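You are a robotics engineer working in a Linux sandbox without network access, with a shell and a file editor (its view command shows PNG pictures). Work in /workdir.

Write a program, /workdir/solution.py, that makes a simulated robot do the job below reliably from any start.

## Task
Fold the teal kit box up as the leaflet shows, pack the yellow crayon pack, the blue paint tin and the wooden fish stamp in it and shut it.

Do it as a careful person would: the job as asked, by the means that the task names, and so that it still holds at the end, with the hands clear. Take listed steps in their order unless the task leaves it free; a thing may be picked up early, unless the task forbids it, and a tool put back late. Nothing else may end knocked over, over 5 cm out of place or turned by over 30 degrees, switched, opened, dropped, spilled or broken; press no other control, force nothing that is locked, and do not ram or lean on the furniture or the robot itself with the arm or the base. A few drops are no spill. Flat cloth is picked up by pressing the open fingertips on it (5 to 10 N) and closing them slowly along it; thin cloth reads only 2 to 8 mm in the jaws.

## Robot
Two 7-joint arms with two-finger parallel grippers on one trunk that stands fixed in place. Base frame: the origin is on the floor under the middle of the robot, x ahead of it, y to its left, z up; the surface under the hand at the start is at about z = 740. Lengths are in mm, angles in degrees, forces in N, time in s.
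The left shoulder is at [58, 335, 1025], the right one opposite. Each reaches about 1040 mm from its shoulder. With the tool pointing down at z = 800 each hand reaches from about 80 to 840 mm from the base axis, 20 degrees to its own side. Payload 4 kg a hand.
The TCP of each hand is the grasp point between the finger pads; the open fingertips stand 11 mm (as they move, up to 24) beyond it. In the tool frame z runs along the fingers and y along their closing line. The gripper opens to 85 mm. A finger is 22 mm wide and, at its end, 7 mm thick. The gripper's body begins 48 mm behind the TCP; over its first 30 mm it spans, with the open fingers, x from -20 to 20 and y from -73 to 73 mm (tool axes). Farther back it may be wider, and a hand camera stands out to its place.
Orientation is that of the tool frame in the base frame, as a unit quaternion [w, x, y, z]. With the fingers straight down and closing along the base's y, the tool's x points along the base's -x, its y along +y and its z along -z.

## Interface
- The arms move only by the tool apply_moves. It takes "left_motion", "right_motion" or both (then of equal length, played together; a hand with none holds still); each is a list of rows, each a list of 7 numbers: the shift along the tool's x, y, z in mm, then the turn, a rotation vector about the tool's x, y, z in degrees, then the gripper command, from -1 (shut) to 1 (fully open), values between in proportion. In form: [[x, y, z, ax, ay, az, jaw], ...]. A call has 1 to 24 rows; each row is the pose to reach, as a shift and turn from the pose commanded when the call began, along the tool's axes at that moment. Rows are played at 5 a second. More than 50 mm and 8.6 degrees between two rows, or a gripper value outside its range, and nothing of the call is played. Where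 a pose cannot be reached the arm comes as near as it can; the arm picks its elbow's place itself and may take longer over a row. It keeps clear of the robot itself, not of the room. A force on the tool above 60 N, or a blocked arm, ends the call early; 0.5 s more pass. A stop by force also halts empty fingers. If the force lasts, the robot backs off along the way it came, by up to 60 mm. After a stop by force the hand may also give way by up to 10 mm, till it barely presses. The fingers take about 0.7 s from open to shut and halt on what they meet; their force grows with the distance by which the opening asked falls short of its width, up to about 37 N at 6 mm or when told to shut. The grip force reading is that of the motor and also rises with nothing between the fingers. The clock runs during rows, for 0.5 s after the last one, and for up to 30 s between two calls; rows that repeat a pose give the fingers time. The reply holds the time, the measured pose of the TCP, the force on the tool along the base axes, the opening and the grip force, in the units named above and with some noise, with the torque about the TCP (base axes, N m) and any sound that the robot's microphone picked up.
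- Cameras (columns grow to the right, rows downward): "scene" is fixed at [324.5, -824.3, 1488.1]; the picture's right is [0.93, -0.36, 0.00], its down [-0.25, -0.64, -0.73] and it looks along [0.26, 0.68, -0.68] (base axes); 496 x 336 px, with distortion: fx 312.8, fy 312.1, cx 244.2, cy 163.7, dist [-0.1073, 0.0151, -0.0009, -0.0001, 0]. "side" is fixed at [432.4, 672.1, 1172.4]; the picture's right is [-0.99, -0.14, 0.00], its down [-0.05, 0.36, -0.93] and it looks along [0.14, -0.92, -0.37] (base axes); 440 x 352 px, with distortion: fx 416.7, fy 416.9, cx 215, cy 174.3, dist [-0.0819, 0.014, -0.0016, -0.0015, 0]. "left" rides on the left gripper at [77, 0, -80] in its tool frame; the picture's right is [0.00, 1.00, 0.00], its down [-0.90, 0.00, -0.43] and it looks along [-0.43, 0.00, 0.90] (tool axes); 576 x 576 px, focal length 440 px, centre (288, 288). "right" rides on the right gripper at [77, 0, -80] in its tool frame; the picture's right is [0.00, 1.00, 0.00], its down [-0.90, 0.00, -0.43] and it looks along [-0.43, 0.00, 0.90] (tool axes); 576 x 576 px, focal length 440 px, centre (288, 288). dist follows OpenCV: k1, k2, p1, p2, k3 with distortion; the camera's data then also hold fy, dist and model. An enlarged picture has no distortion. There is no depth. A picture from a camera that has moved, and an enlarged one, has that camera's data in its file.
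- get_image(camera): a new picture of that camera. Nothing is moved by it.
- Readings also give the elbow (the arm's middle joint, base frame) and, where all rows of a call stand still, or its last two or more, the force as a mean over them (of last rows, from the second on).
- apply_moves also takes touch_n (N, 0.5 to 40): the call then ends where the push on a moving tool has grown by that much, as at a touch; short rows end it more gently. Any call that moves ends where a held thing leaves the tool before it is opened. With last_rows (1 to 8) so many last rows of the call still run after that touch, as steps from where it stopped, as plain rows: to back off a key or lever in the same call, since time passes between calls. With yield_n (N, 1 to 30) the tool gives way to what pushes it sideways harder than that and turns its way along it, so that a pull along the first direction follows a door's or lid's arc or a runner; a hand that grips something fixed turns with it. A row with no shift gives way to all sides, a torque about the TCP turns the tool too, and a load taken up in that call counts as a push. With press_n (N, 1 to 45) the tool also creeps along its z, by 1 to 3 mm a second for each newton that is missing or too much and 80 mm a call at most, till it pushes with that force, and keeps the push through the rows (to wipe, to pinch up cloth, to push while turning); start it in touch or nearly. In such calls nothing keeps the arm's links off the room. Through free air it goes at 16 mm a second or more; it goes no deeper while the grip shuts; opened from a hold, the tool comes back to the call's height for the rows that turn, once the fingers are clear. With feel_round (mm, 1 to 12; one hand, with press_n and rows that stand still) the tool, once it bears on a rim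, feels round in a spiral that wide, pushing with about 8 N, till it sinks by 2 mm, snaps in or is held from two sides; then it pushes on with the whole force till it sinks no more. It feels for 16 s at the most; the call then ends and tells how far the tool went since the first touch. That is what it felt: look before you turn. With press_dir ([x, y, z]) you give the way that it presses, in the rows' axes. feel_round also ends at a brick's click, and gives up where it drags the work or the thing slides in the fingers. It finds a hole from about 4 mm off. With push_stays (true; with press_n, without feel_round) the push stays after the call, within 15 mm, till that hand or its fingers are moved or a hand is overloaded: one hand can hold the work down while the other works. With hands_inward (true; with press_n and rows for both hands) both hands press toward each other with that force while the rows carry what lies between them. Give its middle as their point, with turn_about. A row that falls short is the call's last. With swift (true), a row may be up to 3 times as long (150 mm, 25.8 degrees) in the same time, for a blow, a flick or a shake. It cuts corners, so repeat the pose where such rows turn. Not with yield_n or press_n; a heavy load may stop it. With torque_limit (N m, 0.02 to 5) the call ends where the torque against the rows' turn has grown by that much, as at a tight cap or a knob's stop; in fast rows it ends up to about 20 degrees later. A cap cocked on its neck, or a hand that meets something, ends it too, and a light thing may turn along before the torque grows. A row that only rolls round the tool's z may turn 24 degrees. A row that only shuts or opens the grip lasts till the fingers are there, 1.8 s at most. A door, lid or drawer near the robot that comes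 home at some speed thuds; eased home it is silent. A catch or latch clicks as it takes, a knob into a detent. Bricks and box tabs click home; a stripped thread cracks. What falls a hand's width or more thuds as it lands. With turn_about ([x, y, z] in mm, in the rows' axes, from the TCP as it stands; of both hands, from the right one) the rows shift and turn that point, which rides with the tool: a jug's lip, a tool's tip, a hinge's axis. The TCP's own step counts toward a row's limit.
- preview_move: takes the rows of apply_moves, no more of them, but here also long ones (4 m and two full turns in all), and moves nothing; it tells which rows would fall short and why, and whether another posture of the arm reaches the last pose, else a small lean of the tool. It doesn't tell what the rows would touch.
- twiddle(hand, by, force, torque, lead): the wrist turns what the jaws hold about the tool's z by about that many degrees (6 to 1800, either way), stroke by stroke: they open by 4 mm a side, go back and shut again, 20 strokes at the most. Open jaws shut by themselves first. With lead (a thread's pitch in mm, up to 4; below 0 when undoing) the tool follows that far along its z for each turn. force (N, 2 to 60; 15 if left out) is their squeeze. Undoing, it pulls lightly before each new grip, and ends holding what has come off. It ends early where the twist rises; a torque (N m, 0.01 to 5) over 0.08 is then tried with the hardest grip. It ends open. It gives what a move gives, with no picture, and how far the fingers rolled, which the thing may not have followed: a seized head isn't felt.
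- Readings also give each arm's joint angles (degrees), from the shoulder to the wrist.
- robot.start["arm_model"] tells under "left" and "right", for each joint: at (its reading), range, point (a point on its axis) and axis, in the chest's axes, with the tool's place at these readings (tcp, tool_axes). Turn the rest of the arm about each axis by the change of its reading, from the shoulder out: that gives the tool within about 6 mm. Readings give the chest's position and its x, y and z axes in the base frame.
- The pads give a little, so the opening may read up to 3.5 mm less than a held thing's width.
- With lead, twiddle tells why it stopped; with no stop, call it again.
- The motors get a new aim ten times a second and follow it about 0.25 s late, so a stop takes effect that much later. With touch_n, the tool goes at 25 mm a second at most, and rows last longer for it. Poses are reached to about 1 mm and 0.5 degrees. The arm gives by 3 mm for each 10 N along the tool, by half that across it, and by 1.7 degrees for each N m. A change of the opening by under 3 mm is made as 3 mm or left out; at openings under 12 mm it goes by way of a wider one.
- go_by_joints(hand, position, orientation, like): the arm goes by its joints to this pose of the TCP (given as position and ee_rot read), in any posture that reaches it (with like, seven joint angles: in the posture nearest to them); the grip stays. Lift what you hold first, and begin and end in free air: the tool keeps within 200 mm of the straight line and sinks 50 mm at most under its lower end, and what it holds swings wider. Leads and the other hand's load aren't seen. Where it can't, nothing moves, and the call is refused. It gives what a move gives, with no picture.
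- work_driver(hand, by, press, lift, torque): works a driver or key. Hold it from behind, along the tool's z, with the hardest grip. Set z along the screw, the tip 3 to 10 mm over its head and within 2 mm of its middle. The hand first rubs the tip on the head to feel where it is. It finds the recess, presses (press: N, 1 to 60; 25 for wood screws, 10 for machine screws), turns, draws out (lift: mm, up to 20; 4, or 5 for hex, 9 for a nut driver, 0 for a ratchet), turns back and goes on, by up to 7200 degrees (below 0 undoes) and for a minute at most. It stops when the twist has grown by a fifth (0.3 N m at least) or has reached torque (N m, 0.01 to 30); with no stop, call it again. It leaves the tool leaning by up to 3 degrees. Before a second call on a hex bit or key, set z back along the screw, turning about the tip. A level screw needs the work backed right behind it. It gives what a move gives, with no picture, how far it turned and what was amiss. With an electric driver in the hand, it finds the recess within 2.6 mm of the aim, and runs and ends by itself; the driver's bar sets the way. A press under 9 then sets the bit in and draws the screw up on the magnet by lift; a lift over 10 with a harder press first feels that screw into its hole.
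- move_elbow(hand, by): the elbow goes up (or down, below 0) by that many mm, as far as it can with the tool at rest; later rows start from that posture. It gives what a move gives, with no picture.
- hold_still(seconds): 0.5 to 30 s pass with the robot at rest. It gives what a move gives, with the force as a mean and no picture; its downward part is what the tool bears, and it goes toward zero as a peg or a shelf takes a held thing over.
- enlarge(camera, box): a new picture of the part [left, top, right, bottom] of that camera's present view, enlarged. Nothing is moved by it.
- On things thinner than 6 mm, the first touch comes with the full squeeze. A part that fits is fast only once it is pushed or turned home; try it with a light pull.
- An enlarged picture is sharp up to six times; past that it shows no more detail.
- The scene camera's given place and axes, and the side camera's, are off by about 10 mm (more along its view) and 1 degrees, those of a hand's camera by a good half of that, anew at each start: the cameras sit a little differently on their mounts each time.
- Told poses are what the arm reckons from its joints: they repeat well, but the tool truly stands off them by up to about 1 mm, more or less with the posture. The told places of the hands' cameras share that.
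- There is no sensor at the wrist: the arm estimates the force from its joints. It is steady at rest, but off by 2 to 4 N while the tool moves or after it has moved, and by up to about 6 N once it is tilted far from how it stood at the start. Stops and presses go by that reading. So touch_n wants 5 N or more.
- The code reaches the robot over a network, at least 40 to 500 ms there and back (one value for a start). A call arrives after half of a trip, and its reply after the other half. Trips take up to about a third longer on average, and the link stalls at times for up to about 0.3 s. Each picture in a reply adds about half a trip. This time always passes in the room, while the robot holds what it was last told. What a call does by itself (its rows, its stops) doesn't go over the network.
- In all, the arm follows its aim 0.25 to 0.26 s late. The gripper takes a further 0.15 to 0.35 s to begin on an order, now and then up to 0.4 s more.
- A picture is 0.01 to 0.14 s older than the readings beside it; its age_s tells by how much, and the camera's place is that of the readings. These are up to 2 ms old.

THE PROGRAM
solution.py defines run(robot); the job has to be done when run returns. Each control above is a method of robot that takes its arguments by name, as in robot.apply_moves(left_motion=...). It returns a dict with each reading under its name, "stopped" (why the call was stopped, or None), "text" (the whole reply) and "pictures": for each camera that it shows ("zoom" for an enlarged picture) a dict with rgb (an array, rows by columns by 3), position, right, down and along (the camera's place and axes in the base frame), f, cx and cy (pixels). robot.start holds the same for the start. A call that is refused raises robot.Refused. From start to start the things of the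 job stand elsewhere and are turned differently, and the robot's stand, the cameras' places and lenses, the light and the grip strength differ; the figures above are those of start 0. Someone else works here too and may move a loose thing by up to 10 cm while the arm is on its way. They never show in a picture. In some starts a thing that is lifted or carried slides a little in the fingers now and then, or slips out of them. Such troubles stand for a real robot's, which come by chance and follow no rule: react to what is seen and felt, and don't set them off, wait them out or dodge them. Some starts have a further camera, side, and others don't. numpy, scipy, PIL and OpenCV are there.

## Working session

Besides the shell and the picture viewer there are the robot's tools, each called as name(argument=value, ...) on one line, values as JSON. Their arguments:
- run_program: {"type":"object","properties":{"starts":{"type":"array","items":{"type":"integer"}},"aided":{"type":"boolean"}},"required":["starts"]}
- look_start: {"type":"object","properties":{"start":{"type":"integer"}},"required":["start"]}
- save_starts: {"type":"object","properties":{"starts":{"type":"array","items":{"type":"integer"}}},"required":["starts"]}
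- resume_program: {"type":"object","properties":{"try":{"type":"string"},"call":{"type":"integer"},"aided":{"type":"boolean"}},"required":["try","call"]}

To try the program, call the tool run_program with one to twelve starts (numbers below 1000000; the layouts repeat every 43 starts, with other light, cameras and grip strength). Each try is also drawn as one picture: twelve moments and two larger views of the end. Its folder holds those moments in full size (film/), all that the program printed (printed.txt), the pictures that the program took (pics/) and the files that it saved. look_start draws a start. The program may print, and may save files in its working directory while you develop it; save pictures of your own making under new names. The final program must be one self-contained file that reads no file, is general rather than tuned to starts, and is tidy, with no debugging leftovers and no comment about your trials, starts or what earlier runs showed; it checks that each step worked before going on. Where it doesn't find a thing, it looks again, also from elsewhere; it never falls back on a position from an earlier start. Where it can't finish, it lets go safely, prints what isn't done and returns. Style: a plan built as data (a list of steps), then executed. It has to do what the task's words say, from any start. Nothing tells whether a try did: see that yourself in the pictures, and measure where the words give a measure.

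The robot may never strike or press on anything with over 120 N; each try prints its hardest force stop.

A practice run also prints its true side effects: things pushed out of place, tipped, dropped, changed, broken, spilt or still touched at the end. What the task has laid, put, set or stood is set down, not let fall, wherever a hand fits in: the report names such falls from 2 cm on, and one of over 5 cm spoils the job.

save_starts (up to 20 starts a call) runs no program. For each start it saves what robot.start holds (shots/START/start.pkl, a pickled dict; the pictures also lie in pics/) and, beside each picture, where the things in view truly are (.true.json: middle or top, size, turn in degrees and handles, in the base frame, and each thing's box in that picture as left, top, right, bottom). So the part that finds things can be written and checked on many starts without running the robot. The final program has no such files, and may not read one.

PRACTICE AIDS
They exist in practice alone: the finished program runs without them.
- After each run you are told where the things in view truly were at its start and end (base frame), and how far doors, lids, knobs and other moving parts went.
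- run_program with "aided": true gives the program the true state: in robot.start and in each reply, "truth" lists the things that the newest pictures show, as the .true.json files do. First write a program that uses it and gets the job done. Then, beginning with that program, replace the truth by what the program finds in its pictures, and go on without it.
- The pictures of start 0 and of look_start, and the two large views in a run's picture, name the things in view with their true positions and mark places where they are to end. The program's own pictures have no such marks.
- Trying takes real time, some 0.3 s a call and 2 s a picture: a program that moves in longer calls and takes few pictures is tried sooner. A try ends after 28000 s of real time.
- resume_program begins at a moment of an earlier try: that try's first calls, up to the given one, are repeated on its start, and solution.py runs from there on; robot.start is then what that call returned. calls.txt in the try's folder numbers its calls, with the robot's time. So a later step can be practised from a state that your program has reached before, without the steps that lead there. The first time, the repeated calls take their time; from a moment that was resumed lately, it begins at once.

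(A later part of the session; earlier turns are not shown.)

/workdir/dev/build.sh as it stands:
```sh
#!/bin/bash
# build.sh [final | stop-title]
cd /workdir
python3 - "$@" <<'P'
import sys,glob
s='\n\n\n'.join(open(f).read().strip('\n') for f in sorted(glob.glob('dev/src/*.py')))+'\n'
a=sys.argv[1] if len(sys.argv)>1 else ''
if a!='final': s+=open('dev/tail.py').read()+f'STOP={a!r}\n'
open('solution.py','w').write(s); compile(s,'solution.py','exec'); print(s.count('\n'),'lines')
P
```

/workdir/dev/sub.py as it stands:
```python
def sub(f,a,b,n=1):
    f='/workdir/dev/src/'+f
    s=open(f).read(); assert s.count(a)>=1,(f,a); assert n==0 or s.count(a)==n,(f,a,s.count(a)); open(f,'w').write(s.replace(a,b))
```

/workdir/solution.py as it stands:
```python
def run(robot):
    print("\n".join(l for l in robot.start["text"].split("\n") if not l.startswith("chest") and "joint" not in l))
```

```bash
cd /workdir; sed -n 330,710p dev/src/e_job.py
```

```text
    for sx in (1, -1):
        finger = fingertip(lean(15), x=11 * sx)
        job.descend(LEFT, finger, vec(112 * sx, 50, 40))
        job.trace(LEFT, finger, [vec(x * sx, 50, 40) for x in (100, 94, 88, 88, 88, 88, 94, 108)]
                  + [vec(108 * sx, 50, 100)])


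def raise_front(job):
    """Pry the front strip up by its rim and bend it past upright, so that a finger can get behind it."""
    hinge, pad = PANELS["front wall"].hinge, fingertip(lean(10), 46, y=23)
    butt(job, LEFT, pad, rim(hinge, Y, FRONT, 0), Y, 13)
    job.trace(LEFT, pad, [rim(hinge, Y, FRONT - np.interp(a, (0, 30, 70), (12, 14, 4)), a)
                          - np.interp(a, (0, 70), (1, 14)) * Z for a in 100 * np.linspace(0, 1, 22) ** 1.4], rest=2)
    job.trace(LEFT, pad, [rim(hinge, Y, FRONT + 15, 100)], 8)
    job.stand({LEFT: AHEAD})
    job.angles.update(likeliest([job.view(LEFT)], job.frame, job.angles, STRIP_STATES))


def roll_front(job):
    """Roll the front strip over the ears, then pinch it and rock it till its tabs click into the base."""
    hinge, arms, gap = PANELS["front wall"].hinge, job.arms, 42

    def outer(to_y, place):
        return job.at(LEFT, fingertip(lean(to_y), gap, y=-gap / 2 - 7, back=1.3), place)

    def inner(to_y, y, z):
        return job.at(LEFT, fingertip(lean(to_y), gap, y=-gap / 2), vec(0, y, z))

    def pinching(to_y, width):
        return job.at(LEFT, Finger(lean(to_y), 6 * Z, 0), vec(0, 98 - width / 2, 28))

    if job.angles["wall top"] < 45:
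        arms.move({LEFT: [outer(8, vec(0, 200, 150)), outer(8, vec(0, 200, 52))]
                   + [outer(8, rim(hinge, Y, FRONT - 4, a) - 11 * Z) for a in np.linspace(36, 90, 12)] + [STAY]})
        arms.move({LEFT: [outer(8 + a / 7.5, rim(hinge + WALL * Z, Y, 44, 90 + a)) for a in np.linspace(5, 90, 18)]})
    else:
        arms.move({LEFT: [inner(20, 100, 120)]})
        arms.move({LEFT: [inner(20, 95, 60), inner(20, 65, 55)]}, 5)
    arms.move({LEFT: [inner(*stage) for stage in (
        (14, 58, 45), (8, 58, 35), (0, 58, 22), (0, 66, 16), (0, 76, 11))] + [STAY] * 2}, 3)
    clicks = arms.clicks
    arms.move({LEFT: [pinching(0, 26)] + [STAY] * 3})
    if arms.measured(LEFT).gap < 6:
        raise Trouble("the front strip was missed")
    for to_y in (-9, 9) * 6:
        arms.move({LEFT: [pinching(to_y, arms.measured(LEFT).gap)] + [STAY] * 3})
        if arms.clicks >= clicks + 2:
            break
    arms.move({LEFT: [pinching(0, arms.measured(LEFT).gap)] + [STAY] * 2})


def lock_front(job):
    job.hold(RIGHT, (0, -45), -28, 30)
    square_sides(job)
    job.angles.update({"far side": 90, "near side": 90})
    for _ in range(5):
        if job.angles.get("front wall", 0) < 25:
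            raise_front(job)
    if job.angles["front wall"] < 25:
        raise Trouble("the front strip keeps slipping off the finger")
    roll_front(job)


def front_locked(job):
    job.loose.clear()
    job.look([LOCKED] + STRIP_STATES)
    return job.angles["front wall"] == LOCKED["front wall"]


def slope(angle):
    return vec(0, -cos(angle), sin(angle))


def on_lid(wall, lid, along, inward=0.0):
    """The point so far along the lid and off its inner face, with the back wall and the lid at these angles."""
    return PANELS["back wall"].hinge + WALL * slope(wall) + along * slope(wall + lid) + inward * slope(wall + lid + 90)


def raise_back(job):
    """Take the lid by its near wing and stand the back wall up, which leaves it raised off the table."""
    job.hold(LEFT, (20, -30), 28, 25)
    job.loose = {"back wall", "lid"}

    def on_wing(wall, gap, inward=20.5):
        lid = -wall / 9
        return job.at(RIGHT, fingertip(lean(wall + lid - 50, -90), gap), on_lid(wall, lid, 115, inward) - 87 * X)

    job.arms.move({RIGHT: [on_wing(0, 40, 130)]})
    job.arms.catch_up(RIGHT)
    if job.arms.move({RIGHT: [on_wing(0, 40)]}, 10, touch=12) or job.arms.grip(RIGHT, 0) < 1:
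        raise Trouble("the wing was missed")
    job.arms.move({RIGHT: [on_wing(wall, 0) for wall in np.linspace(6, 90, 15)]})
    job.arms.wait(4)
    job.arms.move({RIGHT: [on_wing(wall, 0) for wall in np.linspace(84, 42, 8)]})
    job.arms.grip(RIGHT, 30)
    job.arms.move({RIGHT: [on_wing(42, 30, 100)]})


LID_STATES = [{"back wall": wall, "lid": lid} for wall, lid in (
    (88, 92), (88, 75), (80, 55), (70, 30), (55, 10), (40, -5), (30, -10), (20, -10), (10, -5), (0, 0))]


def back_raised(job):
    job.look(LID_STATES)
    return job.angles["back wall"] > 8


# ---------------------------------------------------------------- packing

BOARD = 8.0
CARRY = 76.0
SQUARE = np.array([vec(x, y) / 10 for x in range(-10, 11) for y in range(-10, 11)])


def touch_down(job, hand, finger, frame, free):
    """Come down over a place, slowly below the height that should be free; returns the height of the touch."""
    arms = job.arms
    arms.move({hand: [job.at(hand, finger, CARRY * Z, frame)]})
    arms.catch_up(hand)
    if not arms.move({hand: [job.at(hand, finger, free * Z, frame)]}, 10, touch=12):
        arms.move({hand: [job.at(hand, finger, -4 * Z, frame)]}, 2, touch=6)
    return job.tip(hand, finger)[2]


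def in_box(job, place):
    return np.abs(job.frame.from_base(vec(*place[:2]))[:2]).max() < 92


def drag(job, place, shift):
    """Draw along what lies at a place, with a finger on its top. In the box, the other hand pins the floor."""
    hand, finger = LEFT, fingertip(lean())
    if in_box(job, place):
        x, y, _ = job.frame.from_base(vec(*place[:2]))
        other, pin, to_y = RIGHT, vec(0, -48), -22
        if y < 15:
            hand, finger, other, pin, to_y = RIGHT, fingertip(lean(-15)), LEFT, vec(45 if x < 15 else -45, 45), 12
        job.stand({LEFT: AHEAD})
        touch_down(job, other, fingertip(lean(to_y)), Frame(*job.frame.to_base(pin)[:2], job.frame.yaw), 30)
        job.arms.shift(other, -10 * Z, 4)
    touch_down(job, hand, finger, Frame(*place[:2], job.frame.yaw), 34)
    job.arms.shift(hand, shift * (1 + 2 / np.linalg.norm(shift)) - 3 * Z, 3, rest=1)
    job.clear()
    job.stand({RIGHT: BEHIND})


def seek(job, good):
    """Look for a thing with the left camera, from several places. If it leans on a wall, draw it off."""
    top = BOARD + good.size[2]
    for _ in range(3):
        for x, y in ((20, 280), (0, 130), (120, 330), (-60, 230), (0, 430), (-60, 40)):
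            job.stand({LEFT: lookout(x, y, 240, lean())})
            place = find_good(job.view(LEFT), good, top, job.frame.to_base(vec(x + 60, y)), 280)
            if place:
                return place
        spot = spot_good(job.views[LEFT], good, top + 12, job.frame, 150)
        if spot is None:
            break
        out = vec(*(spot - job.frame[:2]))
        drag(job, spot, out / np.linalg.norm(out) * (-25 if in_box(job, spot) else 25))
    raise Trouble("it is not to be seen")


def grasp_frame(good, place):
    """The frame in which the hand, unturned, has its fingers on the sides by which the thing is gripped."""
    return place._replace(yaw=wrap(place.yaw + 90 * (1 - good.across), -10, 180))


def obstacles(job, good, place):
    """The size and place of what a finger may meet round a thing: the box's walls, and the goods beside it."""
    found = [(other.size, find_good(job.views[LEFT], other, BOARD + other.size[2], place, 125))
             for other in GOODS.values() if other is not good]
    walls = [((36, 200), Frame(*job.frame.to_base(92 * turn(Z, yaw) @ X)[:2], job.frame.yaw + yaw))
             for yaw in (0, 90, 180, 270)]
    return walls + [(size, frame) for size, frame in found if frame and math.dist(frame[:2], place[:2]) > 32]


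def way_out(good, grasp, others, room):
    """The least shift in the grasp frame that leaves so much room for each finger, within half the thing's size."""
    length, width = good.size[1 - good.across] / 2, good.size[good.across] / 2
    needed = np.vstack([SQUARE * (14, width + room, 0), SQUARE * (length - 3, width - 3, 0)])

    def overlap(shift):
        points = grasp.to_base(needed + shift)
        return sum((np.abs(frame.from_base(points)[:, :2]) * 2 < size[:2]).all(axis=1).sum() for size, frame in others)

    return min(sorted(SQUARE * (length - 5, width - 5, 0), key=np.linalg.norm), key=overlap)


def draw_clear(job, good, grasp):
    """If there is no room for a finger beside a thing, draw it away. Tells whether that was needed."""
    others = obstacles(job, good, grasp)
    if not way_out(good, grasp, others, 19).any():
        return False
    shift = max((way_out(good, grasp, others, room) for room in (19, 22, 25)), key=np.linalg.norm)
    drag(job, grasp, grasp.axes @ shift)
    return True


def pick(job, good, axes):
    """Take a thing up with the left hand; returns the frame of the place where it was gripped."""
    arms, width = job.arms, good.size[good.across]
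    finger = fingertip(axes, width + 18)
    place = seek(job, good)
    for _ in range(7):
        grasp = grasp_frame(good, place)
        arms.move({LEFT: [job.at(LEFT, finger, 110 * Z, grasp)._replace(gap=OPEN)]})
        seen = find_good(job.view(LEFT), good, BOARD + good.size[2], place, 130)
        settled = seen and math.dist(seen[:2], place[:2]) < 10
        place = seen or seek(job, good)
        if settled and not draw_clear(job, good, grasp_frame(good, place)):
            break
    grasp = grasp_frame(good, place)
    if in_box(job, place):
        top = touch_down(job, LEFT, fingertip(axes), grasp, 46)
        job.descend(LEFT, finger, (top - 10) * Z, CARRY, grasp)
    else:
        touch_down(job, LEFT, finger, grasp, BOARD + 8)
        arms.shift(LEFT, 6.5 * Z)
    if abs(arms.grip(LEFT, 0) - width + 1.5) > 4:
        arms.grip(LEFT, finger.gap)
        raise Trouble("the fingers did not shut on its sides")
    return grasp


def off_centre(view, good, frame):
    """How far along x the held thing's middle lies from the fingers, which carry it over this frame."""
    length, ys = good.size[1 - good.across], np.linspace(-0.35, 0.35, 11) * good.size[good.across]
    underside = frame.to_base([[vec(-reach, y, CARRY - 2) for y in ys] for reach in range(length)])
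    covered = is_foreign(*np.moveaxis(view.read(view.rgb, view.project(underside)), 2, 0)).mean(axis=1)
    return length / 2 - np.cumsum(covered - 0.3).argmax()


def carry(job, good, axes, target):
    """Lift the held thing over the walls, take it to the target frame, set it down there and let go."""
    arms, width = job.arms, good.size[good.across]
    finger = fingertip(axes, width)._replace(gap=0)
    arms.shift(LEFT, (CARRY - job.tip(LEFT, finger)[2]) * Z, 15)
    arms.move({LEFT: [job.at(LEFT, finger, CARRY * Z, target)]}, 20)
    off = off_centre(job.view(LEFT), good, target)
    if abs(off) > 10 and arms.measured(LEFT).gap > width - 6:
        target = Frame(*target.to_base(-off * X)[:2], target.yaw)
    if touch_down(job, LEFT, finger, target, 20) > 32:
        raise Trouble("its place is not free")
    if arms.measured(LEFT).gap < width - 6:
        raise Trouble("it slipped out of the fingers")
    arms.grip(LEFT, width + 10)
    arms.shift(LEFT, 80 * Z, 15)


def pack(job, name):
    good, job.mislaid = GOODS[name], False
    job.stand({RIGHT: BEHIND})
    middle = job.frame.to_base(vec(*good.slot[:2]))
    target = Frame(*middle[:2], job.frame.yaw)
    axes = target.axes.T @ job.at(LEFT, fingertip(lean()), 6 * Z, target).axes
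    origin = pick(job, good, axes)
    try:
        carry(job, good, axes, target)
    except Trouble:
        job.mislaid = True
        if job.arms.grip(LEFT, 0) > good.size[good.across] - 6:
            carry(job, good, axes, origin)
        raise


def packed(job, name):
    """The thing was set down in the box. If it lies in the way of the lid's wings, it is moved once more."""
    good = GOODS[name]
    job.look()
    place = find_good(job.views[RIGHT], good, CARD + good.size[2], job.frame, 90)
    if not place or job.mislaid:
        return False
    points = job.frame.from_base(place.to_base(SQUARE * good.size / 2))
    return np.abs(points[:, :2] - (0, -3)).max() < (86 if job.tries == 1 else 92)


# ---------------------------------------------------------------- shutting

def shut(job):
    """Push the lid over against the left hand, steer its flap in behind the front wall and press it home."""
    arms = job.arms

    def behind_lid(wall, lid, along):
        finger = fingertip(lean(np.interp(wall + lid, (100, 180), (-45, -20)), -25), y=5, back=0.8)
        return job.at(RIGHT, finger, on_lid(wall, lid, along, -CARD / 2))

    def on_flap(lid, push):
        return job.at(LEFT, fingertip(lean(55)), on_lid(90, lid, LID + 5.5 - push, 24))

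    job.stand({RIGHT: BEHIND})
    stop, pusher = fingertip(lean(50)), fingertip(lean(-45, -25), y=5, back=0.8)
    job.descend(LEFT, stop, vec(0, 118, 30))
    job.trace(LEFT, stop, [vec(0, 105, 30)], 5)
    job.trace(RIGHT, pusher, [vec(0, -400, 200)])
    job.descend(RIGHT, pusher, vec(0, -390, 20))
    job.trace(RIGHT, pusher, [vec(0, -345, 14)], 10)
    stages = np.array([(4, 0, 162), (25, 0, 162), (45, 5, 160), (55, 10, 140), (66, 20, 110), (72, 30, 110),
                       (79, 45, 115), (85, 60, 120), (90, 64, 120)])
    way = [behind_lid(*(a + (b - a) * k)) for a, b in zip(stages, stages[1:]) for k in (0, 1 / 3, 2 / 3, 1)]
    if arms.move({RIGHT: way}, 10, touch=22):
        raise Trouble("a wing of the lid is caught")
    job.trace(LEFT, stop, [vec(0, 120, 40), vec(0, 120, 110)])
    arms.move({LEFT: [on_flap(64, -8)]})
    arms.move({LEFT: [on_flap(64, 7), STAY]}, 4)
    arms.move({LEFT: [on_flap(lid, 7) for lid in range(66, 81, 2)] + [STAY],
               RIGHT: [behind_lid(90, lid, 125) for lid in range(66, 81, 2)] + [STAY]})
    arms.shift(LEFT, job.frame.axes @ vec(0, 30, 10))
    arms.shift(LEFT, job.frame.axes @ vec(0, 70, 70))
    arms.move({RIGHT: [behind_lid(90, lid, 135) for lid in (85, 92)] + [STAY] * 2}, 3)
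    for _ in range(3):
        arms.wait(30)
    arms.shift(RIGHT, 25 * Z, 3)


def lid_angle(view, frame):
    """The lid's angle by the white front edge of its label, as seen from ahead; 0 if that does not show."""
    def whiteness(lid, along):
        line = on_lid(90, lid, along, -CARD / 2) + np.arange(-70, 71, 5)[:, None] * X
        return np.percentile(view.read(view.rgb, view.project(frame.to_base(line))).min(axis=1), 25) + 20

    steps = {lid: whiteness(lid, LID - 4) / whiteness(lid, LID + 4) for lid in np.arange(60, 95, 0.5)}
    clear = [lid for lid, step in steps.items() if step > max(2, 0.8 * max(steps.values()))]
    return np.median(clear) if clear else 0


def is_shut(job):
    job.clear()
    job.arms.wait(10)
    job.look(LID_STATES, [{"flap": angle} for angle in (88, 0)])
    wall, lid, flap = (job.angles[name] for name in ("back wall", "lid", "flap"))
    return wall + lid > 140 and flap > 0 and lid_angle(job.views[LEFT], job.frame) > 85


# ---------------------------------------------------------------- the plan

Step = namedtuple("Step", "title action check arguments", defaults=((),))
PLAN = [
    Step("find the blank", survey, surveyed),
    Step("fold the near side up", fold, stand_up, (["near side"], ((25, 22), 30, 30))),
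    Step("slide the blank within reach", slide, slid, (246, -110)),
    Step("fold the far side up", fold, stand_up, (["far side"], ((-15, 24), 33, 30))),
    Step("turn the back ears in", tuck_ears, tucked, (["far back ear", "near back ear"], RIGHT)),
    Step("turn the front ears in", tuck_ears, tucked, (["far front ear", "near front ear"], LEFT)),
    Step("roll the front wall in and lock its tabs", lock_front, front_locked),
    Step("slide the lid within reach", slide, slid, (138, -100)),
    Step("fold the lid's wings and flap up", fold, stand_up, (["far wing", "near wing", "flap"], ((0, -200), 32, 37))),
    Step("raise the back wall", raise_back, back_raised),
    *(Step(f"pack the {name}", pack, packed, (name,)) for name in GOODS),
    Step("shut the lid", shut, is_shut),
]
TRIES = 5


def carry_out(job, step):
    """Do a step until its check passes; tells whether it did."""
    for tries in range(1, TRIES + 1):
        job.tries = tries
        try:
            step.action(job, *step.arguments)
        except (Trouble, job.robot.Refused) as trouble:
            print(f"{step.title}: {trouble}")
        try:
            if step.check(job, *step.arguments):
                return True
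        except (Trouble, job.robot.Refused) as trouble:
            print(f"{step.title}, checking: {trouble}")
    return False


def run(robot):
    job = Job(robot)
    for index, step in enumerate(PLAN):
        if not carry_out(job, step):
            job.clear()
            print("Not done: " + "; ".join(rest.title for rest in PLAN[index:]) + ".")
            return
    print("The box is folded, packed and shut.")
```

```bash
cd /workdir/dev; python3 - <<'E'
from sub import sub
sub('e_job.py','CARRY = 76.0','CARRY = 70.0')
sub('e_job.py','TRIES = 5','TRIES = 8')
E
cd /workdir; dev/build.sh final; awk 'length>120' solution.py | wc -l; md5sum solution.py; diff solution.py dev/solution_072.py; python3 -c "print(8600%43)"; sed -n 1,60p solution.py
```

```text
1236 lines
0
b450dd5af578cb6559007251f8020c3f  solution.py
970c970
< CARRY = 70.0
---
> CARRY = 76.0
1210c1210
< TRIES = 8
---
> TRIES = 5
0
"""Fold the teal kit box, pack the crayons, the paint tin and the fish stamp in it, and shut it.

Lengths are in mm, angles in degrees, forces in N. The box frame has its origin on the table under the
middle of the base panel; Y points to the front wall and X across the box, away from the robot.
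The job is the list PLAN at the end: each step has an action and a check, and is tried again if it fails.
"""
import math
from collections import namedtuple
from contextlib import suppress

import cv2
import numpy as np
from scipy.ndimage import map_coordinates
from scipy.optimize import least_squares, minimize
from scipy.spatial.transform import Rotation

X, Y, Z = np.eye(3)
LEFT, RIGHT = "left", "right"
TABLE = 740.0


class Trouble(Exception):
    """Something did not go as the step expects."""


class OutOfReach(Trouble):
    """A hand came only as near to its place as the arm can."""


# ---------------------------------------------------------------- geometry

def vec(x, y, z=0.0):
    return np.array([x, y, z], float)


def sin(angle):
    return math.sin(math.radians(angle))


def cos(angle):
    return math.cos(math.radians(angle))


def turn(axis, angle):
    return Rotation.from_rotvec(np.asarray(axis, float) * angle, degrees=True).as_matrix()


def rotation_vector(axes):
    return Rotation.from_matrix(axes).as_rotvec(degrees=True)


def wrap(angle, low, period):
    return (angle - low) % period + low


class Frame(namedtuple("Frame", "x y yaw")):
    """Where a thing lies on the table."""

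    @property
    def axes(self):
```

run_program(starts=[8601,8604,8611,8612,8614,8615,8616,8617,8618,8619,8620,8621], aided=false)

```text
start 8601: the program ran to its end; ended at 966 s after 408 calls; force stops 1, the hardest at 60 N; side effects: none; picture: runs/080_start8601/film.png
truly, at the start (base frame, mm): teal kit box middle [589.0, -253.0, 741.0], turned -166.0 degrees; yellow crayon pack middle [706.0, 66.0, 757.0], turned -93.0 degrees; teal kit box inside top [589.0, -255.0, 743.0], turned -166.0 degrees; blue paint tin middle [621.0, 70.0, 757.0], turned -93.0 degrees; wooden fish stamp middle [539.0, 74.0, 758.0], turned -93.0 degrees; teal kit box right side middle [474.0, -282.0, 741.0], turned to -0.0 degrees (shut 90.0, open 0.0); teal kit box right back ear middle [504.0, -401.0, 741.0], turned to 0.0 degrees (shut 90.0, open 0.0); teal kit box right front ear middle [445.0, -163.0, 741.0], turned to -0.0 degrees (shut 90.0, open 0.0); goods board middle [621.0, 70.0, 744.0], turned -93.0 degrees; teal kit box back wall middle [619.0, -373.0, 741.0], turned to -0.0 degrees (shut 90.0, open 0.0); teal kit box front wall middle [559.0, -134.0, 741.0], turned to -0.0 degrees (shut 90.0, open 0.0); teal kit box wall top middle [552.0, -105.0, 741.0], turned to -0.0 degrees (shut 90.0, open 0.0); teal kit box inner wall middle [545.0, -76.0, 741.0], turned to -0.0 degrees (shut 90.0, open 0.0); teal kit box right lid wing middle [544.0, -517.0, 741.0], turned to 0.0 degrees (shut 90.0, open 0.0); teal kit box left side middle [704.0, -225.0, 741.0], turned to 0.0 degrees (shut 90.0, open 0.0); teal kit box lid middle [648.0, -487.0, 741.0], turned to 0.0 degrees (shut 90.0, open 0.0)
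truly, at the end (base frame, mm): teal kit box middle [571.0, -126.0, 741.0], turned -179.0 degrees; yellow crayon pack middle [550.0, -106.0, 752.0], turned -179.0 degrees; teal kit box inside top [571.0, -127.0, 743.0], turned -179.0 degrees; blue paint tin middle [580.0, -178.0, 752.0], turned -179.0 degrees; wooden fish stamp middle [629.0, -103.0, 753.0], turned -90.0 degrees; teal kit box wall top middle [569.0, -32.0, 795.0], turned to 81.3 degrees (shut 90.0, open 0.0); teal kit box lid middle [571.0, -133.0, 794.0], turned to 92.7 degrees (shut 90.0, open 0.0); teal kit box lid flap middle [570.0, -40.0, 771.0], turned to 87.1 degrees (shut 90.0, open 0.0); teal kit box inner wall middle [569.0, -36.0, 769.0], turned to 97.9 degrees (shut 90.0, open 0.0); teal kit box front wall middle [569.0, -29.0, 768.0], turned to 89.5 degrees (shut 90.0, open 0.0); teal kit box left front ear middle [632.0, -31.0, 768.0], turned to 89.6 degrees (shut 90.0, open 0.0); teal kit box right front ear middle [507.0, -33.0, 768.0], turned to 89.6 degrees (shut 90.0, open 0.0); teal kit box left lid wing middle [657.0, -128.0, 773.0], turned to 93.5 degrees (shut 90.0, open 0.0); teal kit box right lid wing middle [485.0, -131.0, 773.0], turned to 90.5 degrees (shut 90.0, open 0.0); teal kit box left side middle [663.0, -124.0, 768.0], turned to 89.6 degrees (shut 90.0, open 0.0); teal kit box right side middle [480.0, -127.0, 768.0], turned to 90.2 degrees (shut 90.0, open 0.0)
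truly, parts that move: teal kit box right side turns from 90 (shut) to 0 (open) degrees: -0 at the start, -0 to 158.4 on the way, 90.2 at the end; teal kit box right back ear turns from 90 (shut) to 0 (open) degrees: 0 at the start, -69.9 to 157.6 on the way, 90 at the end; teal kit box right front ear turns from 90 (shut) to 0 (open) degrees: -0 at the start, -69.9 to 161 on the way, 89.6 at the end; teal kit box back wall turns from 90 (shut) to 0 (open) degrees: -0 at the start, -0.1 to 90.5 on the way, 86.7 at the end; teal kit box front wall turns from 90 (shut) to 0 (open) degrees: -0 at the start, -0 to 90.6 on the way, 89.5 at the end; teal kit box wall top turns from 90 (shut) to 0 (open) degrees: -0 at the start, -0 to 97.8 on the way, 81.3 at the end; teal kit box inner wall turns from 90 (shut) to 0 (open) degrees: -0 at the start, -0 to 108.8 on the way, 97.9 at the end; teal kit box right lid wing turns from 90 (shut) to 0 (open) degrees: 0 at the start, -0.1 to 162.4 on the way, 90.5 at the end
fold the near side up: the move was stopped: stopped in row 10 (left hand): the force on the tool passed its limit at 60 N (the readings are from after the stop); the commanded pose is now the measured one
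pack the paint tin: the move was stopped: stopped in row 4 (left hand): the held thing left the tool; the commanded pose is now the measured one
The box is folded, packed and shut.

start 8604: the program ran to its end; ended at 842 s after 353 calls; force stops 0; side effects: none; picture: runs/080_start8604/film.png
truly, at the start (base frame, mm): teal kit box middle [514.0, -53.0, 741.0], turned 168.0 degrees; yellow crayon pack middle [606.0, 248.0, 757.0], turned -99.0 degrees; teal kit box inside top [514.0, -55.0, 743.0], turned 168.0 degrees; blue paint tin middle [522.0, 261.0, 757.0], turned -99.0 degrees; wooden fish stamp middle [440.0, 273.0, 758.0], turned -99.0 degrees; teal kit box left side middle [630.0, -77.0, 741.0], turned to 0.0 degrees (shut 90.0, open 0.0); teal kit box back wall middle [489.0, -174.0, 741.0], turned to -0.0 degrees (shut 90.0, open 0.0); teal kit box left back ear middle [605.0, -197.0, 741.0], turned to 0.0 degrees (shut 90.0, open 0.0); goods board middle [522.0, 261.0, 744.0], turned -99.0 degrees; teal kit box right side middle [399.0, -29.0, 741.0], turned to 0.0 degrees (shut 90.0, open 0.0); teal kit box front wall middle [540.0, 68.0, 741.0], turned to -0.0 degrees (shut 90.0, open 0.0); teal kit box right back ear middle [374.0, -149.0, 741.0], turned to 0.0 degrees (shut 90.0, open 0.0); teal kit box left front ear middle [655.0, 43.0, 741.0], turned to -0.0 degrees (shut 90.0, open 0.0); teal kit box wall top middle [546.0, 97.0, 741.0], turned to -0.0 degrees (shut 90.0, open 0.0); teal kit box right front ear middle [424.0, 91.0, 741.0], turned to -0.0 degrees (shut 90.0, open 0.0); teal kit box inner wall middle [552.0, 126.0, 741.0], turned to -0.0 degrees (shut 90.0, open 0.0)
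truly, at the end (base frame, mm): teal kit box middle [490.0, -110.0, 741.0], turned 179.0 degrees; yellow crayon pack middle [462.0, -86.0, 752.0], turned 179.0 degrees; teal kit box inside top [490.0, -111.0, 743.0], turned 179.0 degrees; blue paint tin middle [491.0, -161.0, 752.0], turned 178.0 degrees; wooden fish stamp middle [546.0, -89.0, 753.0], turned -91.0 degrees; teal kit box wall top middle [492.0, -16.0, 795.0], turned to 81.3 degrees (shut 90.0, open 0.0); teal kit box lid middle [490.0, -117.0, 794.0], turned to 92.4 degrees (shut 90.0, open 0.0); teal kit box lid flap middle [492.0, -24.0, 772.0], turned to 87.4 degrees (shut 90.0, open 0.0); teal kit box inner wall middle [492.0, -20.0, 769.0], turned to 97.8 degrees (shut 90.0, open 0.0); teal kit box front wall middle [492.0, -13.0, 768.0], turned to 89.5 degrees (shut 90.0, open 0.0); teal kit box right front ear middle [430.0, -15.0, 768.0], turned to 89.6 degrees (shut 90.0, open 0.0); teal kit box left front ear middle [554.0, -18.0, 768.0], turned to 89.6 degrees (shut 90.0, open 0.0); goods board middle [522.0, 261.0, 744.0], turned -99.0 degrees; teal kit box right lid wing middle [402.0, -111.0, 773.0], turned to 89.5 degrees (shut 90.0, open 0.0); teal kit box left lid wing middle [575.0, -115.0, 773.0], turned to 93.1 degrees (shut 90.0, open 0.0); teal kit box right side middle [398.0, -107.0, 768.0], turned to 89.6 degrees (shut 90.0, open 0.0)
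truly, parts that move: teal kit box left side turns from 90 (shut) to 0 (open) degrees: 0 at the start, 0 to 154 on the way, 89.5 at the end; teal kit box back wall turns from 90 (shut) to 0 (open) degrees: -0 at the start, -0.1 to 90.5 on the way, 89.7 at the end; teal kit box left back ear turns from 90 (shut) to 0 (open) degrees: 0 at the start, -54.9 to 158.9 on the way, 91.7 at the end; teal kit box right side turns from 90 (shut) to 0 (open) degrees: 0 at the start, 0 to 157.3 on the way, 89.6 at the end; teal kit box front wall turns from 90 (shut) to 0 (open) degrees: -0 at the start, -0 to 90.5 on the way, 89.5 at the end; teal kit box right back ear turns from 90 (shut) to 0 (open) degrees: 0 at the start, -66.1 to 160.7 on the way, 92.7 at the end; teal kit box left front ear turns from 90 (shut) to 0 (open) degrees: -0 at the start, -54.9 to 160.4 on the way, 89.6 at the end; teal kit box wall top turns from 90 (shut) to 0 (open) degrees: -0 at the start, -0 to 97.7 on the way, 81.3 at the end
The box is folded, packed and shut.

start 8611: the program ran to its end; ended at 955 s after 368 calls; force stops 0; side effects: none; picture: runs/080_start8611/film.png
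truly, at the start (base frame, mm): teal kit box middle [579.0, -87.0, 741.0], turned -179.0 degrees; yellow crayon pack middle [670.0, 222.0, 757.0], turned -84.0 degrees; teal kit box inside top [579.0, -89.0, 743.0], turned -179.0 degrees; blue paint tin middle [585.0, 213.0, 757.0], turned -84.0 degrees; wooden fish stamp middle [503.0, 204.0, 758.0], turned -84.0 degrees; teal kit box right back ear middle [463.0, -211.0, 741.0], turned to 0.0 degrees (shut 90.0, open 0.0); teal kit box back wall middle [581.0, -210.0, 741.0], turned to -0.0 degrees (shut 90.0, open 0.0); teal kit box right side middle [461.0, -88.0, 741.0], turned to 0.0 degrees (shut 90.0, open 0.0); teal kit box right lid wing middle [474.0, -333.0, 741.0], turned to 0.0 degrees (shut 90.0, open 0.0); teal kit box lid middle [582.0, -328.0, 741.0], turned to 0.0 degrees (shut 90.0, open 0.0); teal kit box left back ear middle [699.0, -208.0, 741.0], turned to 0.0 degrees (shut 90.0, open 0.0); teal kit box left side middle [697.0, -85.0, 741.0], turned to 0.0 degrees (shut 90.0, open 0.0); teal kit box right front ear middle [460.0, 34.0, 741.0], turned to -0.0 degrees (shut 90.0, open 0.0); teal kit box front wall middle [578.0, 36.0, 741.0], turned to -0.0 degrees (shut 90.0, open 0.0); goods board middle [585.0, 213.0, 744.0], turned -84.0 degrees; teal kit box wall top middle [577.0, 66.0, 741.0], turned to -0.0 degrees (shut 90.0, open 0.0)
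truly, at the end (base frame, mm): teal kit box middle [524.0, -108.0, 741.0], turned 179.0 degrees; yellow crayon pack middle [495.0, -83.0, 752.0], turned 178.0 degrees; teal kit box inside top [524.0, -109.0, 743.0], turned 179.0 degrees; blue paint tin middle [523.0, -160.0, 752.0], turned 178.0 degrees; wooden fish stamp middle [578.0, -87.0, 753.0], turned -91.0 degrees; teal kit box wall top middle [526.0, -14.0, 795.0], turned to 81.0 degrees (shut 90.0, open 0.0); teal kit box lid middle [524.0, -114.0, 793.0], turned to 92.7 degrees (shut 90.0, open 0.0); teal kit box lid flap middle [526.0, -22.0, 770.0], turned to 87.2 degrees (shut 90.0, open 0.0); teal kit box inner wall middle [526.0, -18.0, 769.0], turned to 98.1 degrees (shut 90.0, open 0.0); teal kit box front wall middle [526.0, -11.0, 768.0], turned to 89.5 degrees (shut 90.0, open 0.0); teal kit box right front ear middle [464.0, -13.0, 768.0], turned to 89.6 degrees (shut 90.0, open 0.0); teal kit box left front ear middle [588.0, -15.0, 768.0], turned to 89.6 degrees (shut 90.0, open 0.0); teal kit box right lid wing middle [437.0, -109.0, 772.0], turned to 89.6 degrees (shut 90.0, open 0.0); goods board middle [588.0, 206.0, 744.0], turned -82.0 degrees; teal kit box left lid wing middle [610.0, -113.0, 772.0], turned to 91.6 degrees (shut 90.0, open 0.0); teal kit box right side middle [432.0, -106.0, 768.0], turned to 90.1 degrees (shut 90.0, open 0.0)
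truly, parts that move: teal kit box right back ear turns from 90 (shut) to 0 (open) degrees: 0 at the start, -68 to 162.1 on the way, 94.2 at the end; teal kit box back wall turns from 90 (shut) to 0 (open) degrees: -0 at the start, -0.2 to 90.5 on the way, 90.1 at the end; teal kit box right side turns from 90 (shut) to 0 (open) degrees: 0 at the start, 0 to 157.8 on the way, 90.1 at the end; teal kit box right lid wing turns from 90 (shut) to 0 (open) degrees: 0 at the start, -0.1 to 159.1 on the way, 89.6 at the end; teal kit box lid turns from 90 (shut) to 0 (open) degrees: 0 at the start, -0.9 to 92.7 on the way, 92.7 at the end; teal kit box left back ear turns from 90 (shut) to 0 (open) degrees: 0 at the start, -38.6 to 157.5 on the way, 90.2 at the end; teal kit box left side turns from 90 (shut) to 0 (open) degrees: 0 at the start, 0 to 149.6 on the way, 89.5 at the end; teal kit box right front ear turns from 90 (shut) to 0 (open) degrees: -0 at the start, -68 to 161.1 on the way, 89.6 at the end
pack the fish stamp: the fingers did not shut on its sides
The box is folded, packed and shut.

start 8612: the program ran to its end; ended at 869 s after 367 calls; force stops 0; side effects: none; picture: runs/080_start8612/film.png
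truly, at the start (base frame, mm): teal kit box middle [511.0, -103.0, 741.0], turned 177.0 degrees; yellow crayon pack middle [589.0, 227.0, 757.0], turned -92.0 degrees; teal kit box inside top [511.0, -104.0, 743.0], turned 177.0 degrees; blue paint tin middle [504.0, 230.0, 757.0], turned -92.0 degrees; wooden fish stamp middle [421.0, 233.0, 758.0], turned -92.0 degrees; teal kit box back wall middle [505.0, -226.0, 741.0], turned to -0.0 degrees (shut 90.0, open 0.0); teal kit box left side middle [629.0, -108.0, 741.0], turned to 0.0 degrees (shut 90.0, open 0.0); goods board middle [504.0, 230.0, 744.0], turned -92.0 degrees; teal kit box left back ear middle [623.0, -230.0, 741.0], turned to 0.0 degrees (shut 90.0, open 0.0); teal kit box right side middle [393.0, -97.0, 741.0], turned to 0.0 degrees (shut 90.0, open 0.0); teal kit box front wall middle [516.0, 21.0, 741.0], turned to -0.0 degrees (shut 90.0, open 0.0); teal kit box right back ear middle [387.0, -219.0, 741.0], turned to 0.0 degrees (shut 90.0, open 0.0); teal kit box left front ear middle [634.0, 14.0, 741.0], turned to -0.0 degrees (shut 90.0, open 0.0); teal kit box wall top middle [518.0, 50.0, 741.0], turned to -0.0 degrees (shut 90.0, open 0.0); teal kit box right front ear middle [398.0, 25.0, 741.0], turned to -0.0 degrees (shut 90.0, open 0.0); teal kit box lid middle [499.0, -344.0, 741.0], turned to 0.0 degrees (shut 90.0, open 0.0)
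truly, at the end (base frame, mm): teal kit box middle [496.0, -105.0, 741.0], turned 180.0 degrees; yellow crayon pack middle [472.0, -83.0, 752.0], turned 180.0 degrees; teal kit box inside top [496.0, -107.0, 743.0], turned 180.0 degrees; blue paint tin middle [501.0, -157.0, 752.0], turned 180.0 degrees; wooden fish stamp middle [552.0, -82.0, 753.0], turned -89.0 degrees; teal kit box wall top middle [496.0, -12.0, 795.0], turned to 80.0 degrees (shut 90.0, open 0.0); teal kit box lid middle [496.0, -112.0, 794.0], turned to 92.6 degrees (shut 90.0, open 0.0); goods board middle [504.0, 229.0, 744.0], turned -92.0 degrees; teal kit box lid flap middle [496.0, -20.0, 771.0], turned to 87.2 degrees (shut 90.0, open 0.0); teal kit box inner wall middle [496.0, -15.0, 770.0], turned to 99.1 degrees (shut 90.0, open 0.0); teal kit box front wall middle [496.0, -8.0, 768.0], turned to 89.6 degrees (shut 90.0, open 0.0); teal kit box left front ear middle [558.0, -12.0, 768.0], turned to 89.6 degrees (shut 90.0, open 0.0); teal kit box right front ear middle [434.0, -12.0, 768.0], turned to 89.6 degrees (shut 90.0, open 0.0); teal kit box left lid wing middle [582.0, -109.0, 773.0], turned to 92.6 degrees (shut 90.0, open 0.0); teal kit box right lid wing middle [409.0, -109.0, 773.0], turned to 89.6 degrees (shut 90.0, open 0.0); teal kit box left side middle [588.0, -105.0, 768.0], turned to 89.5 degrees (shut 90.0, open 0.0)
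truly, parts that move: teal kit box back wall turns from 90 (shut) to 0 (open) degrees: -0 at the start, -0.1 to 90.5 on the way, 88.9 at the end; teal kit box left side turns from 90 (shut) to 0 (open) degrees: 0 at the start, 0 to 154.2 on the way, 89.5 at the end; teal kit box left back ear turns from 90 (shut) to 0 (open) degrees: 0 at the start, -55.4 to 159.9 on the way, 91.2 at the end; teal kit box right side turns from 90 (shut) to 0 (open) degrees: 0 at the start, 0 to 158.7 on the way, 90 at the end; teal kit box front wall turns from 90 (shut) to 0 (open) degrees: -0 at the start, -0 to 90.6 on the way, 89.6 at the end; teal kit box right back ear turns from 90 (shut) to 0 (open) degrees: 0 at the start, -71 to 159 on the way, 91 at the end; teal kit box left front ear turns from 90 (shut) to 0 (open) degrees: -0 at the start, -55.4 to 160.9 on the way, 89.6 at the end; teal kit box wall top turns from 90 (shut) to 0 (open) degrees: -0 at the start, -0 to 97.9 on the way, 80 at the end
pack the fish stamp: the move was stopped: stopped in row 5 (left hand): the held thing left the tool; the commanded pose is now the measured one
The box is folded, packed and shut.

start 8614: the program ran to its end; ended at 987 s after 384 calls; force stops 0; side effects: none; picture: runs/080_start8614/film.png
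truly, at the start (base frame, mm): teal kit box middle [548.0, -165.0, 741.0], turned 174.0 degrees; yellow crayon pack middle [646.0, 158.0, 757.0], turned -94.0 degrees; teal kit box inside top [548.0, -166.0, 743.0], turned 174.0 degrees; blue paint tin middle [561.0, 165.0, 757.0], turned -94.0 degrees; wooden fish stamp middle [479.0, 171.0, 758.0], turned -94.0 degrees; goods board middle [561.0, 165.0, 744.0], turned -94.0 degrees; teal kit box right side middle [430.0, -153.0, 741.0], turned to 0.0 degrees (shut 90.0, open 0.0); teal kit box inner wall middle [566.0, 17.0, 741.0], turned to -0.0 degrees (shut 90.0, open 0.0); teal kit box right front ear middle [442.0, -31.0, 741.0], turned to -0.0 degrees (shut 90.0, open 0.0); teal kit box right back ear middle [418.0, -275.0, 741.0], turned to 0.0 degrees (shut 90.0, open 0.0); teal kit box wall top middle [563.0, -12.0, 741.0], turned to -0.0 degrees (shut 90.0, open 0.0); teal kit box front wall middle [560.0, -42.0, 741.0], turned to -0.0 degrees (shut 90.0, open 0.0); teal kit box back wall middle [536.0, -287.0, 741.0], turned to -0.0 degrees (shut 90.0, open 0.0); teal kit box left side middle [665.0, -176.0, 741.0], turned to 0.0 degrees (shut 90.0, open 0.0); teal kit box right lid wing middle [416.0, -398.0, 741.0], turned to 0.0 degrees (shut 90.0, open 0.0); teal kit box left front ear middle [677.0, -54.0, 741.0], turned to -0.0 degrees (shut 90.0, open 0.0)
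truly, at the end (base frame, mm): teal kit box middle [525.0, -94.0, 741.0], turned -180.0 degrees; yellow crayon pack middle [499.0, -70.0, 752.0], turned 179.0 degrees; teal kit box inside top [525.0, -96.0, 743.0], turned -180.0 degrees; blue paint tin middle [529.0, -146.0, 752.0], turned -180.0 degrees; wooden fish stamp middle [582.0, -72.0, 753.0], turned -89.0 degrees; teal kit box wall top middle [524.0, -1.0, 795.0], turned to 81.7 degrees (shut 90.0, open 0.0); teal kit box lid middle [525.0, -101.0, 794.0], turned to 92.7 degrees (shut 90.0, open 0.0); teal kit box lid flap middle [524.0, -9.0, 771.0], turned to 87.1 degrees (shut 90.0, open 0.0); teal kit box inner wall middle [524.0, -4.0, 769.0], turned to 97.4 degrees (shut 90.0, open 0.0); teal kit box front wall middle [524.0, 3.0, 768.0], turned to 89.5 degrees (shut 90.0, open 0.0); goods board middle [561.0, 164.0, 744.0], turned -94.0 degrees; teal kit box left front ear middle [587.0, 0.0, 768.0], turned to 89.6 degrees (shut 90.0, open 0.0); teal kit box right front ear middle [462.0, -1.0, 768.0], turned to 89.6 degrees (shut 90.0, open 0.0); teal kit box left lid wing middle [611.0, -97.0, 773.0], turned to 92.8 degrees (shut 90.0, open 0.0); teal kit box right lid wing middle [438.0, -98.0, 773.0], turned to 89.9 degrees (shut 90.0, open 0.0); teal kit box left side middle [617.0, -94.0, 768.0], turned to 89.5 degrees (shut 90.0, open 0.0)
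truly, parts that move: teal kit box right side turns from 90 (shut) to 0 (open) degrees: 0 at the start, 0 to 158.5 on the way, 90.6 at the end; teal kit box inner wall turns from 90 (shut) to 0 (open) degrees: -0 at the start, -0 to 109.7 on the way, 97.4 at the end; teal kit box right front ear turns from 90 (shut) to 0 (open) degrees: -0 at the start, -70.4 to 162 on the way, 89.6 at the end; teal kit box right back ear turns from 90 (shut) to 0 (open) degrees: 0 at the start, -70.3 to 162.6 on the way, 93.2 at the end; teal kit box wall top turns from 90 (shut) to 0 (open) degrees: -0 at the start, -0 to 98 on the way, 81.7 at the end; teal kit box front wall turns from 90 (shut) to 0 (open) degrees: -0 at the start, -0 to 90.6 on the way, 89.5 at the end; teal kit box back wall turns from 90 (shut) to 0 (open) degrees: -0 at the start, -0.1 to 90.5 on the way, 88.2 at the end; teal kit box left side turns from 90 (shut) to 0 (open) degrees: 0 at the start, 0 to 152.2 on the way, 89.5 at the end
The box is folded, packed and shut.

start 8615: the program ran to its end; ended at 928 s after 377 calls; force stops 0; side effects: none; picture: runs/080_start8615/film.png
truly, at the start (base frame, mm): teal kit box middle [583.0, -42.0, 741.0], turned -174.0 degrees; yellow crayon pack middle [764.0, 293.0, 757.0], turned -76.0 degrees; teal kit box inside top [584.0, -44.0, 743.0], turned -174.0 degrees; blue paint tin middle [682.0, 273.0, 757.0], turned -76.0 degrees; wooden fish stamp middle [601.0, 253.0, 758.0], turned -76.0 degrees; teal kit box right back ear middle [479.0, -177.0, 741.0], turned to 0.0 degrees (shut 90.0, open 0.0); teal kit box back wall middle [597.0, -164.0, 741.0], turned to -0.0 degrees (shut 90.0, open 0.0); teal kit box right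 side middle [466.0, -55.0, 741.0], turned to -0.0 degrees (shut 90.0, open 0.0); teal kit box right lid wing middle [503.0, -297.0, 741.0], turned to 0.0 degrees (shut 90.0, open 0.0); teal kit box lid middle [610.0, -282.0, 741.0], turned to 0.0 degrees (shut 90.0, open 0.0); teal kit box left back ear middle [714.0, -151.0, 741.0], turned to 0.0 degrees (shut 90.0, open 0.0); teal kit box left side middle [701.0, -29.0, 741.0], turned to 0.0 degrees (shut 90.0, open 0.0); teal kit box right front ear middle [453.0, 67.0, 741.0], turned to -0.0 degrees (shut 90.0, open 0.0); teal kit box front wall middle [570.0, 81.0, 741.0], turned to -0.0 degrees (shut 90.0, open 0.0); teal kit box wall top middle [567.0, 110.0, 741.0], turned to -0.0 degrees (shut 90.0, open 0.0); teal kit box left lid wing middle [717.0, -273.0, 741.0], turned to 0.0 degrees (shut 90.0, open 0.0)
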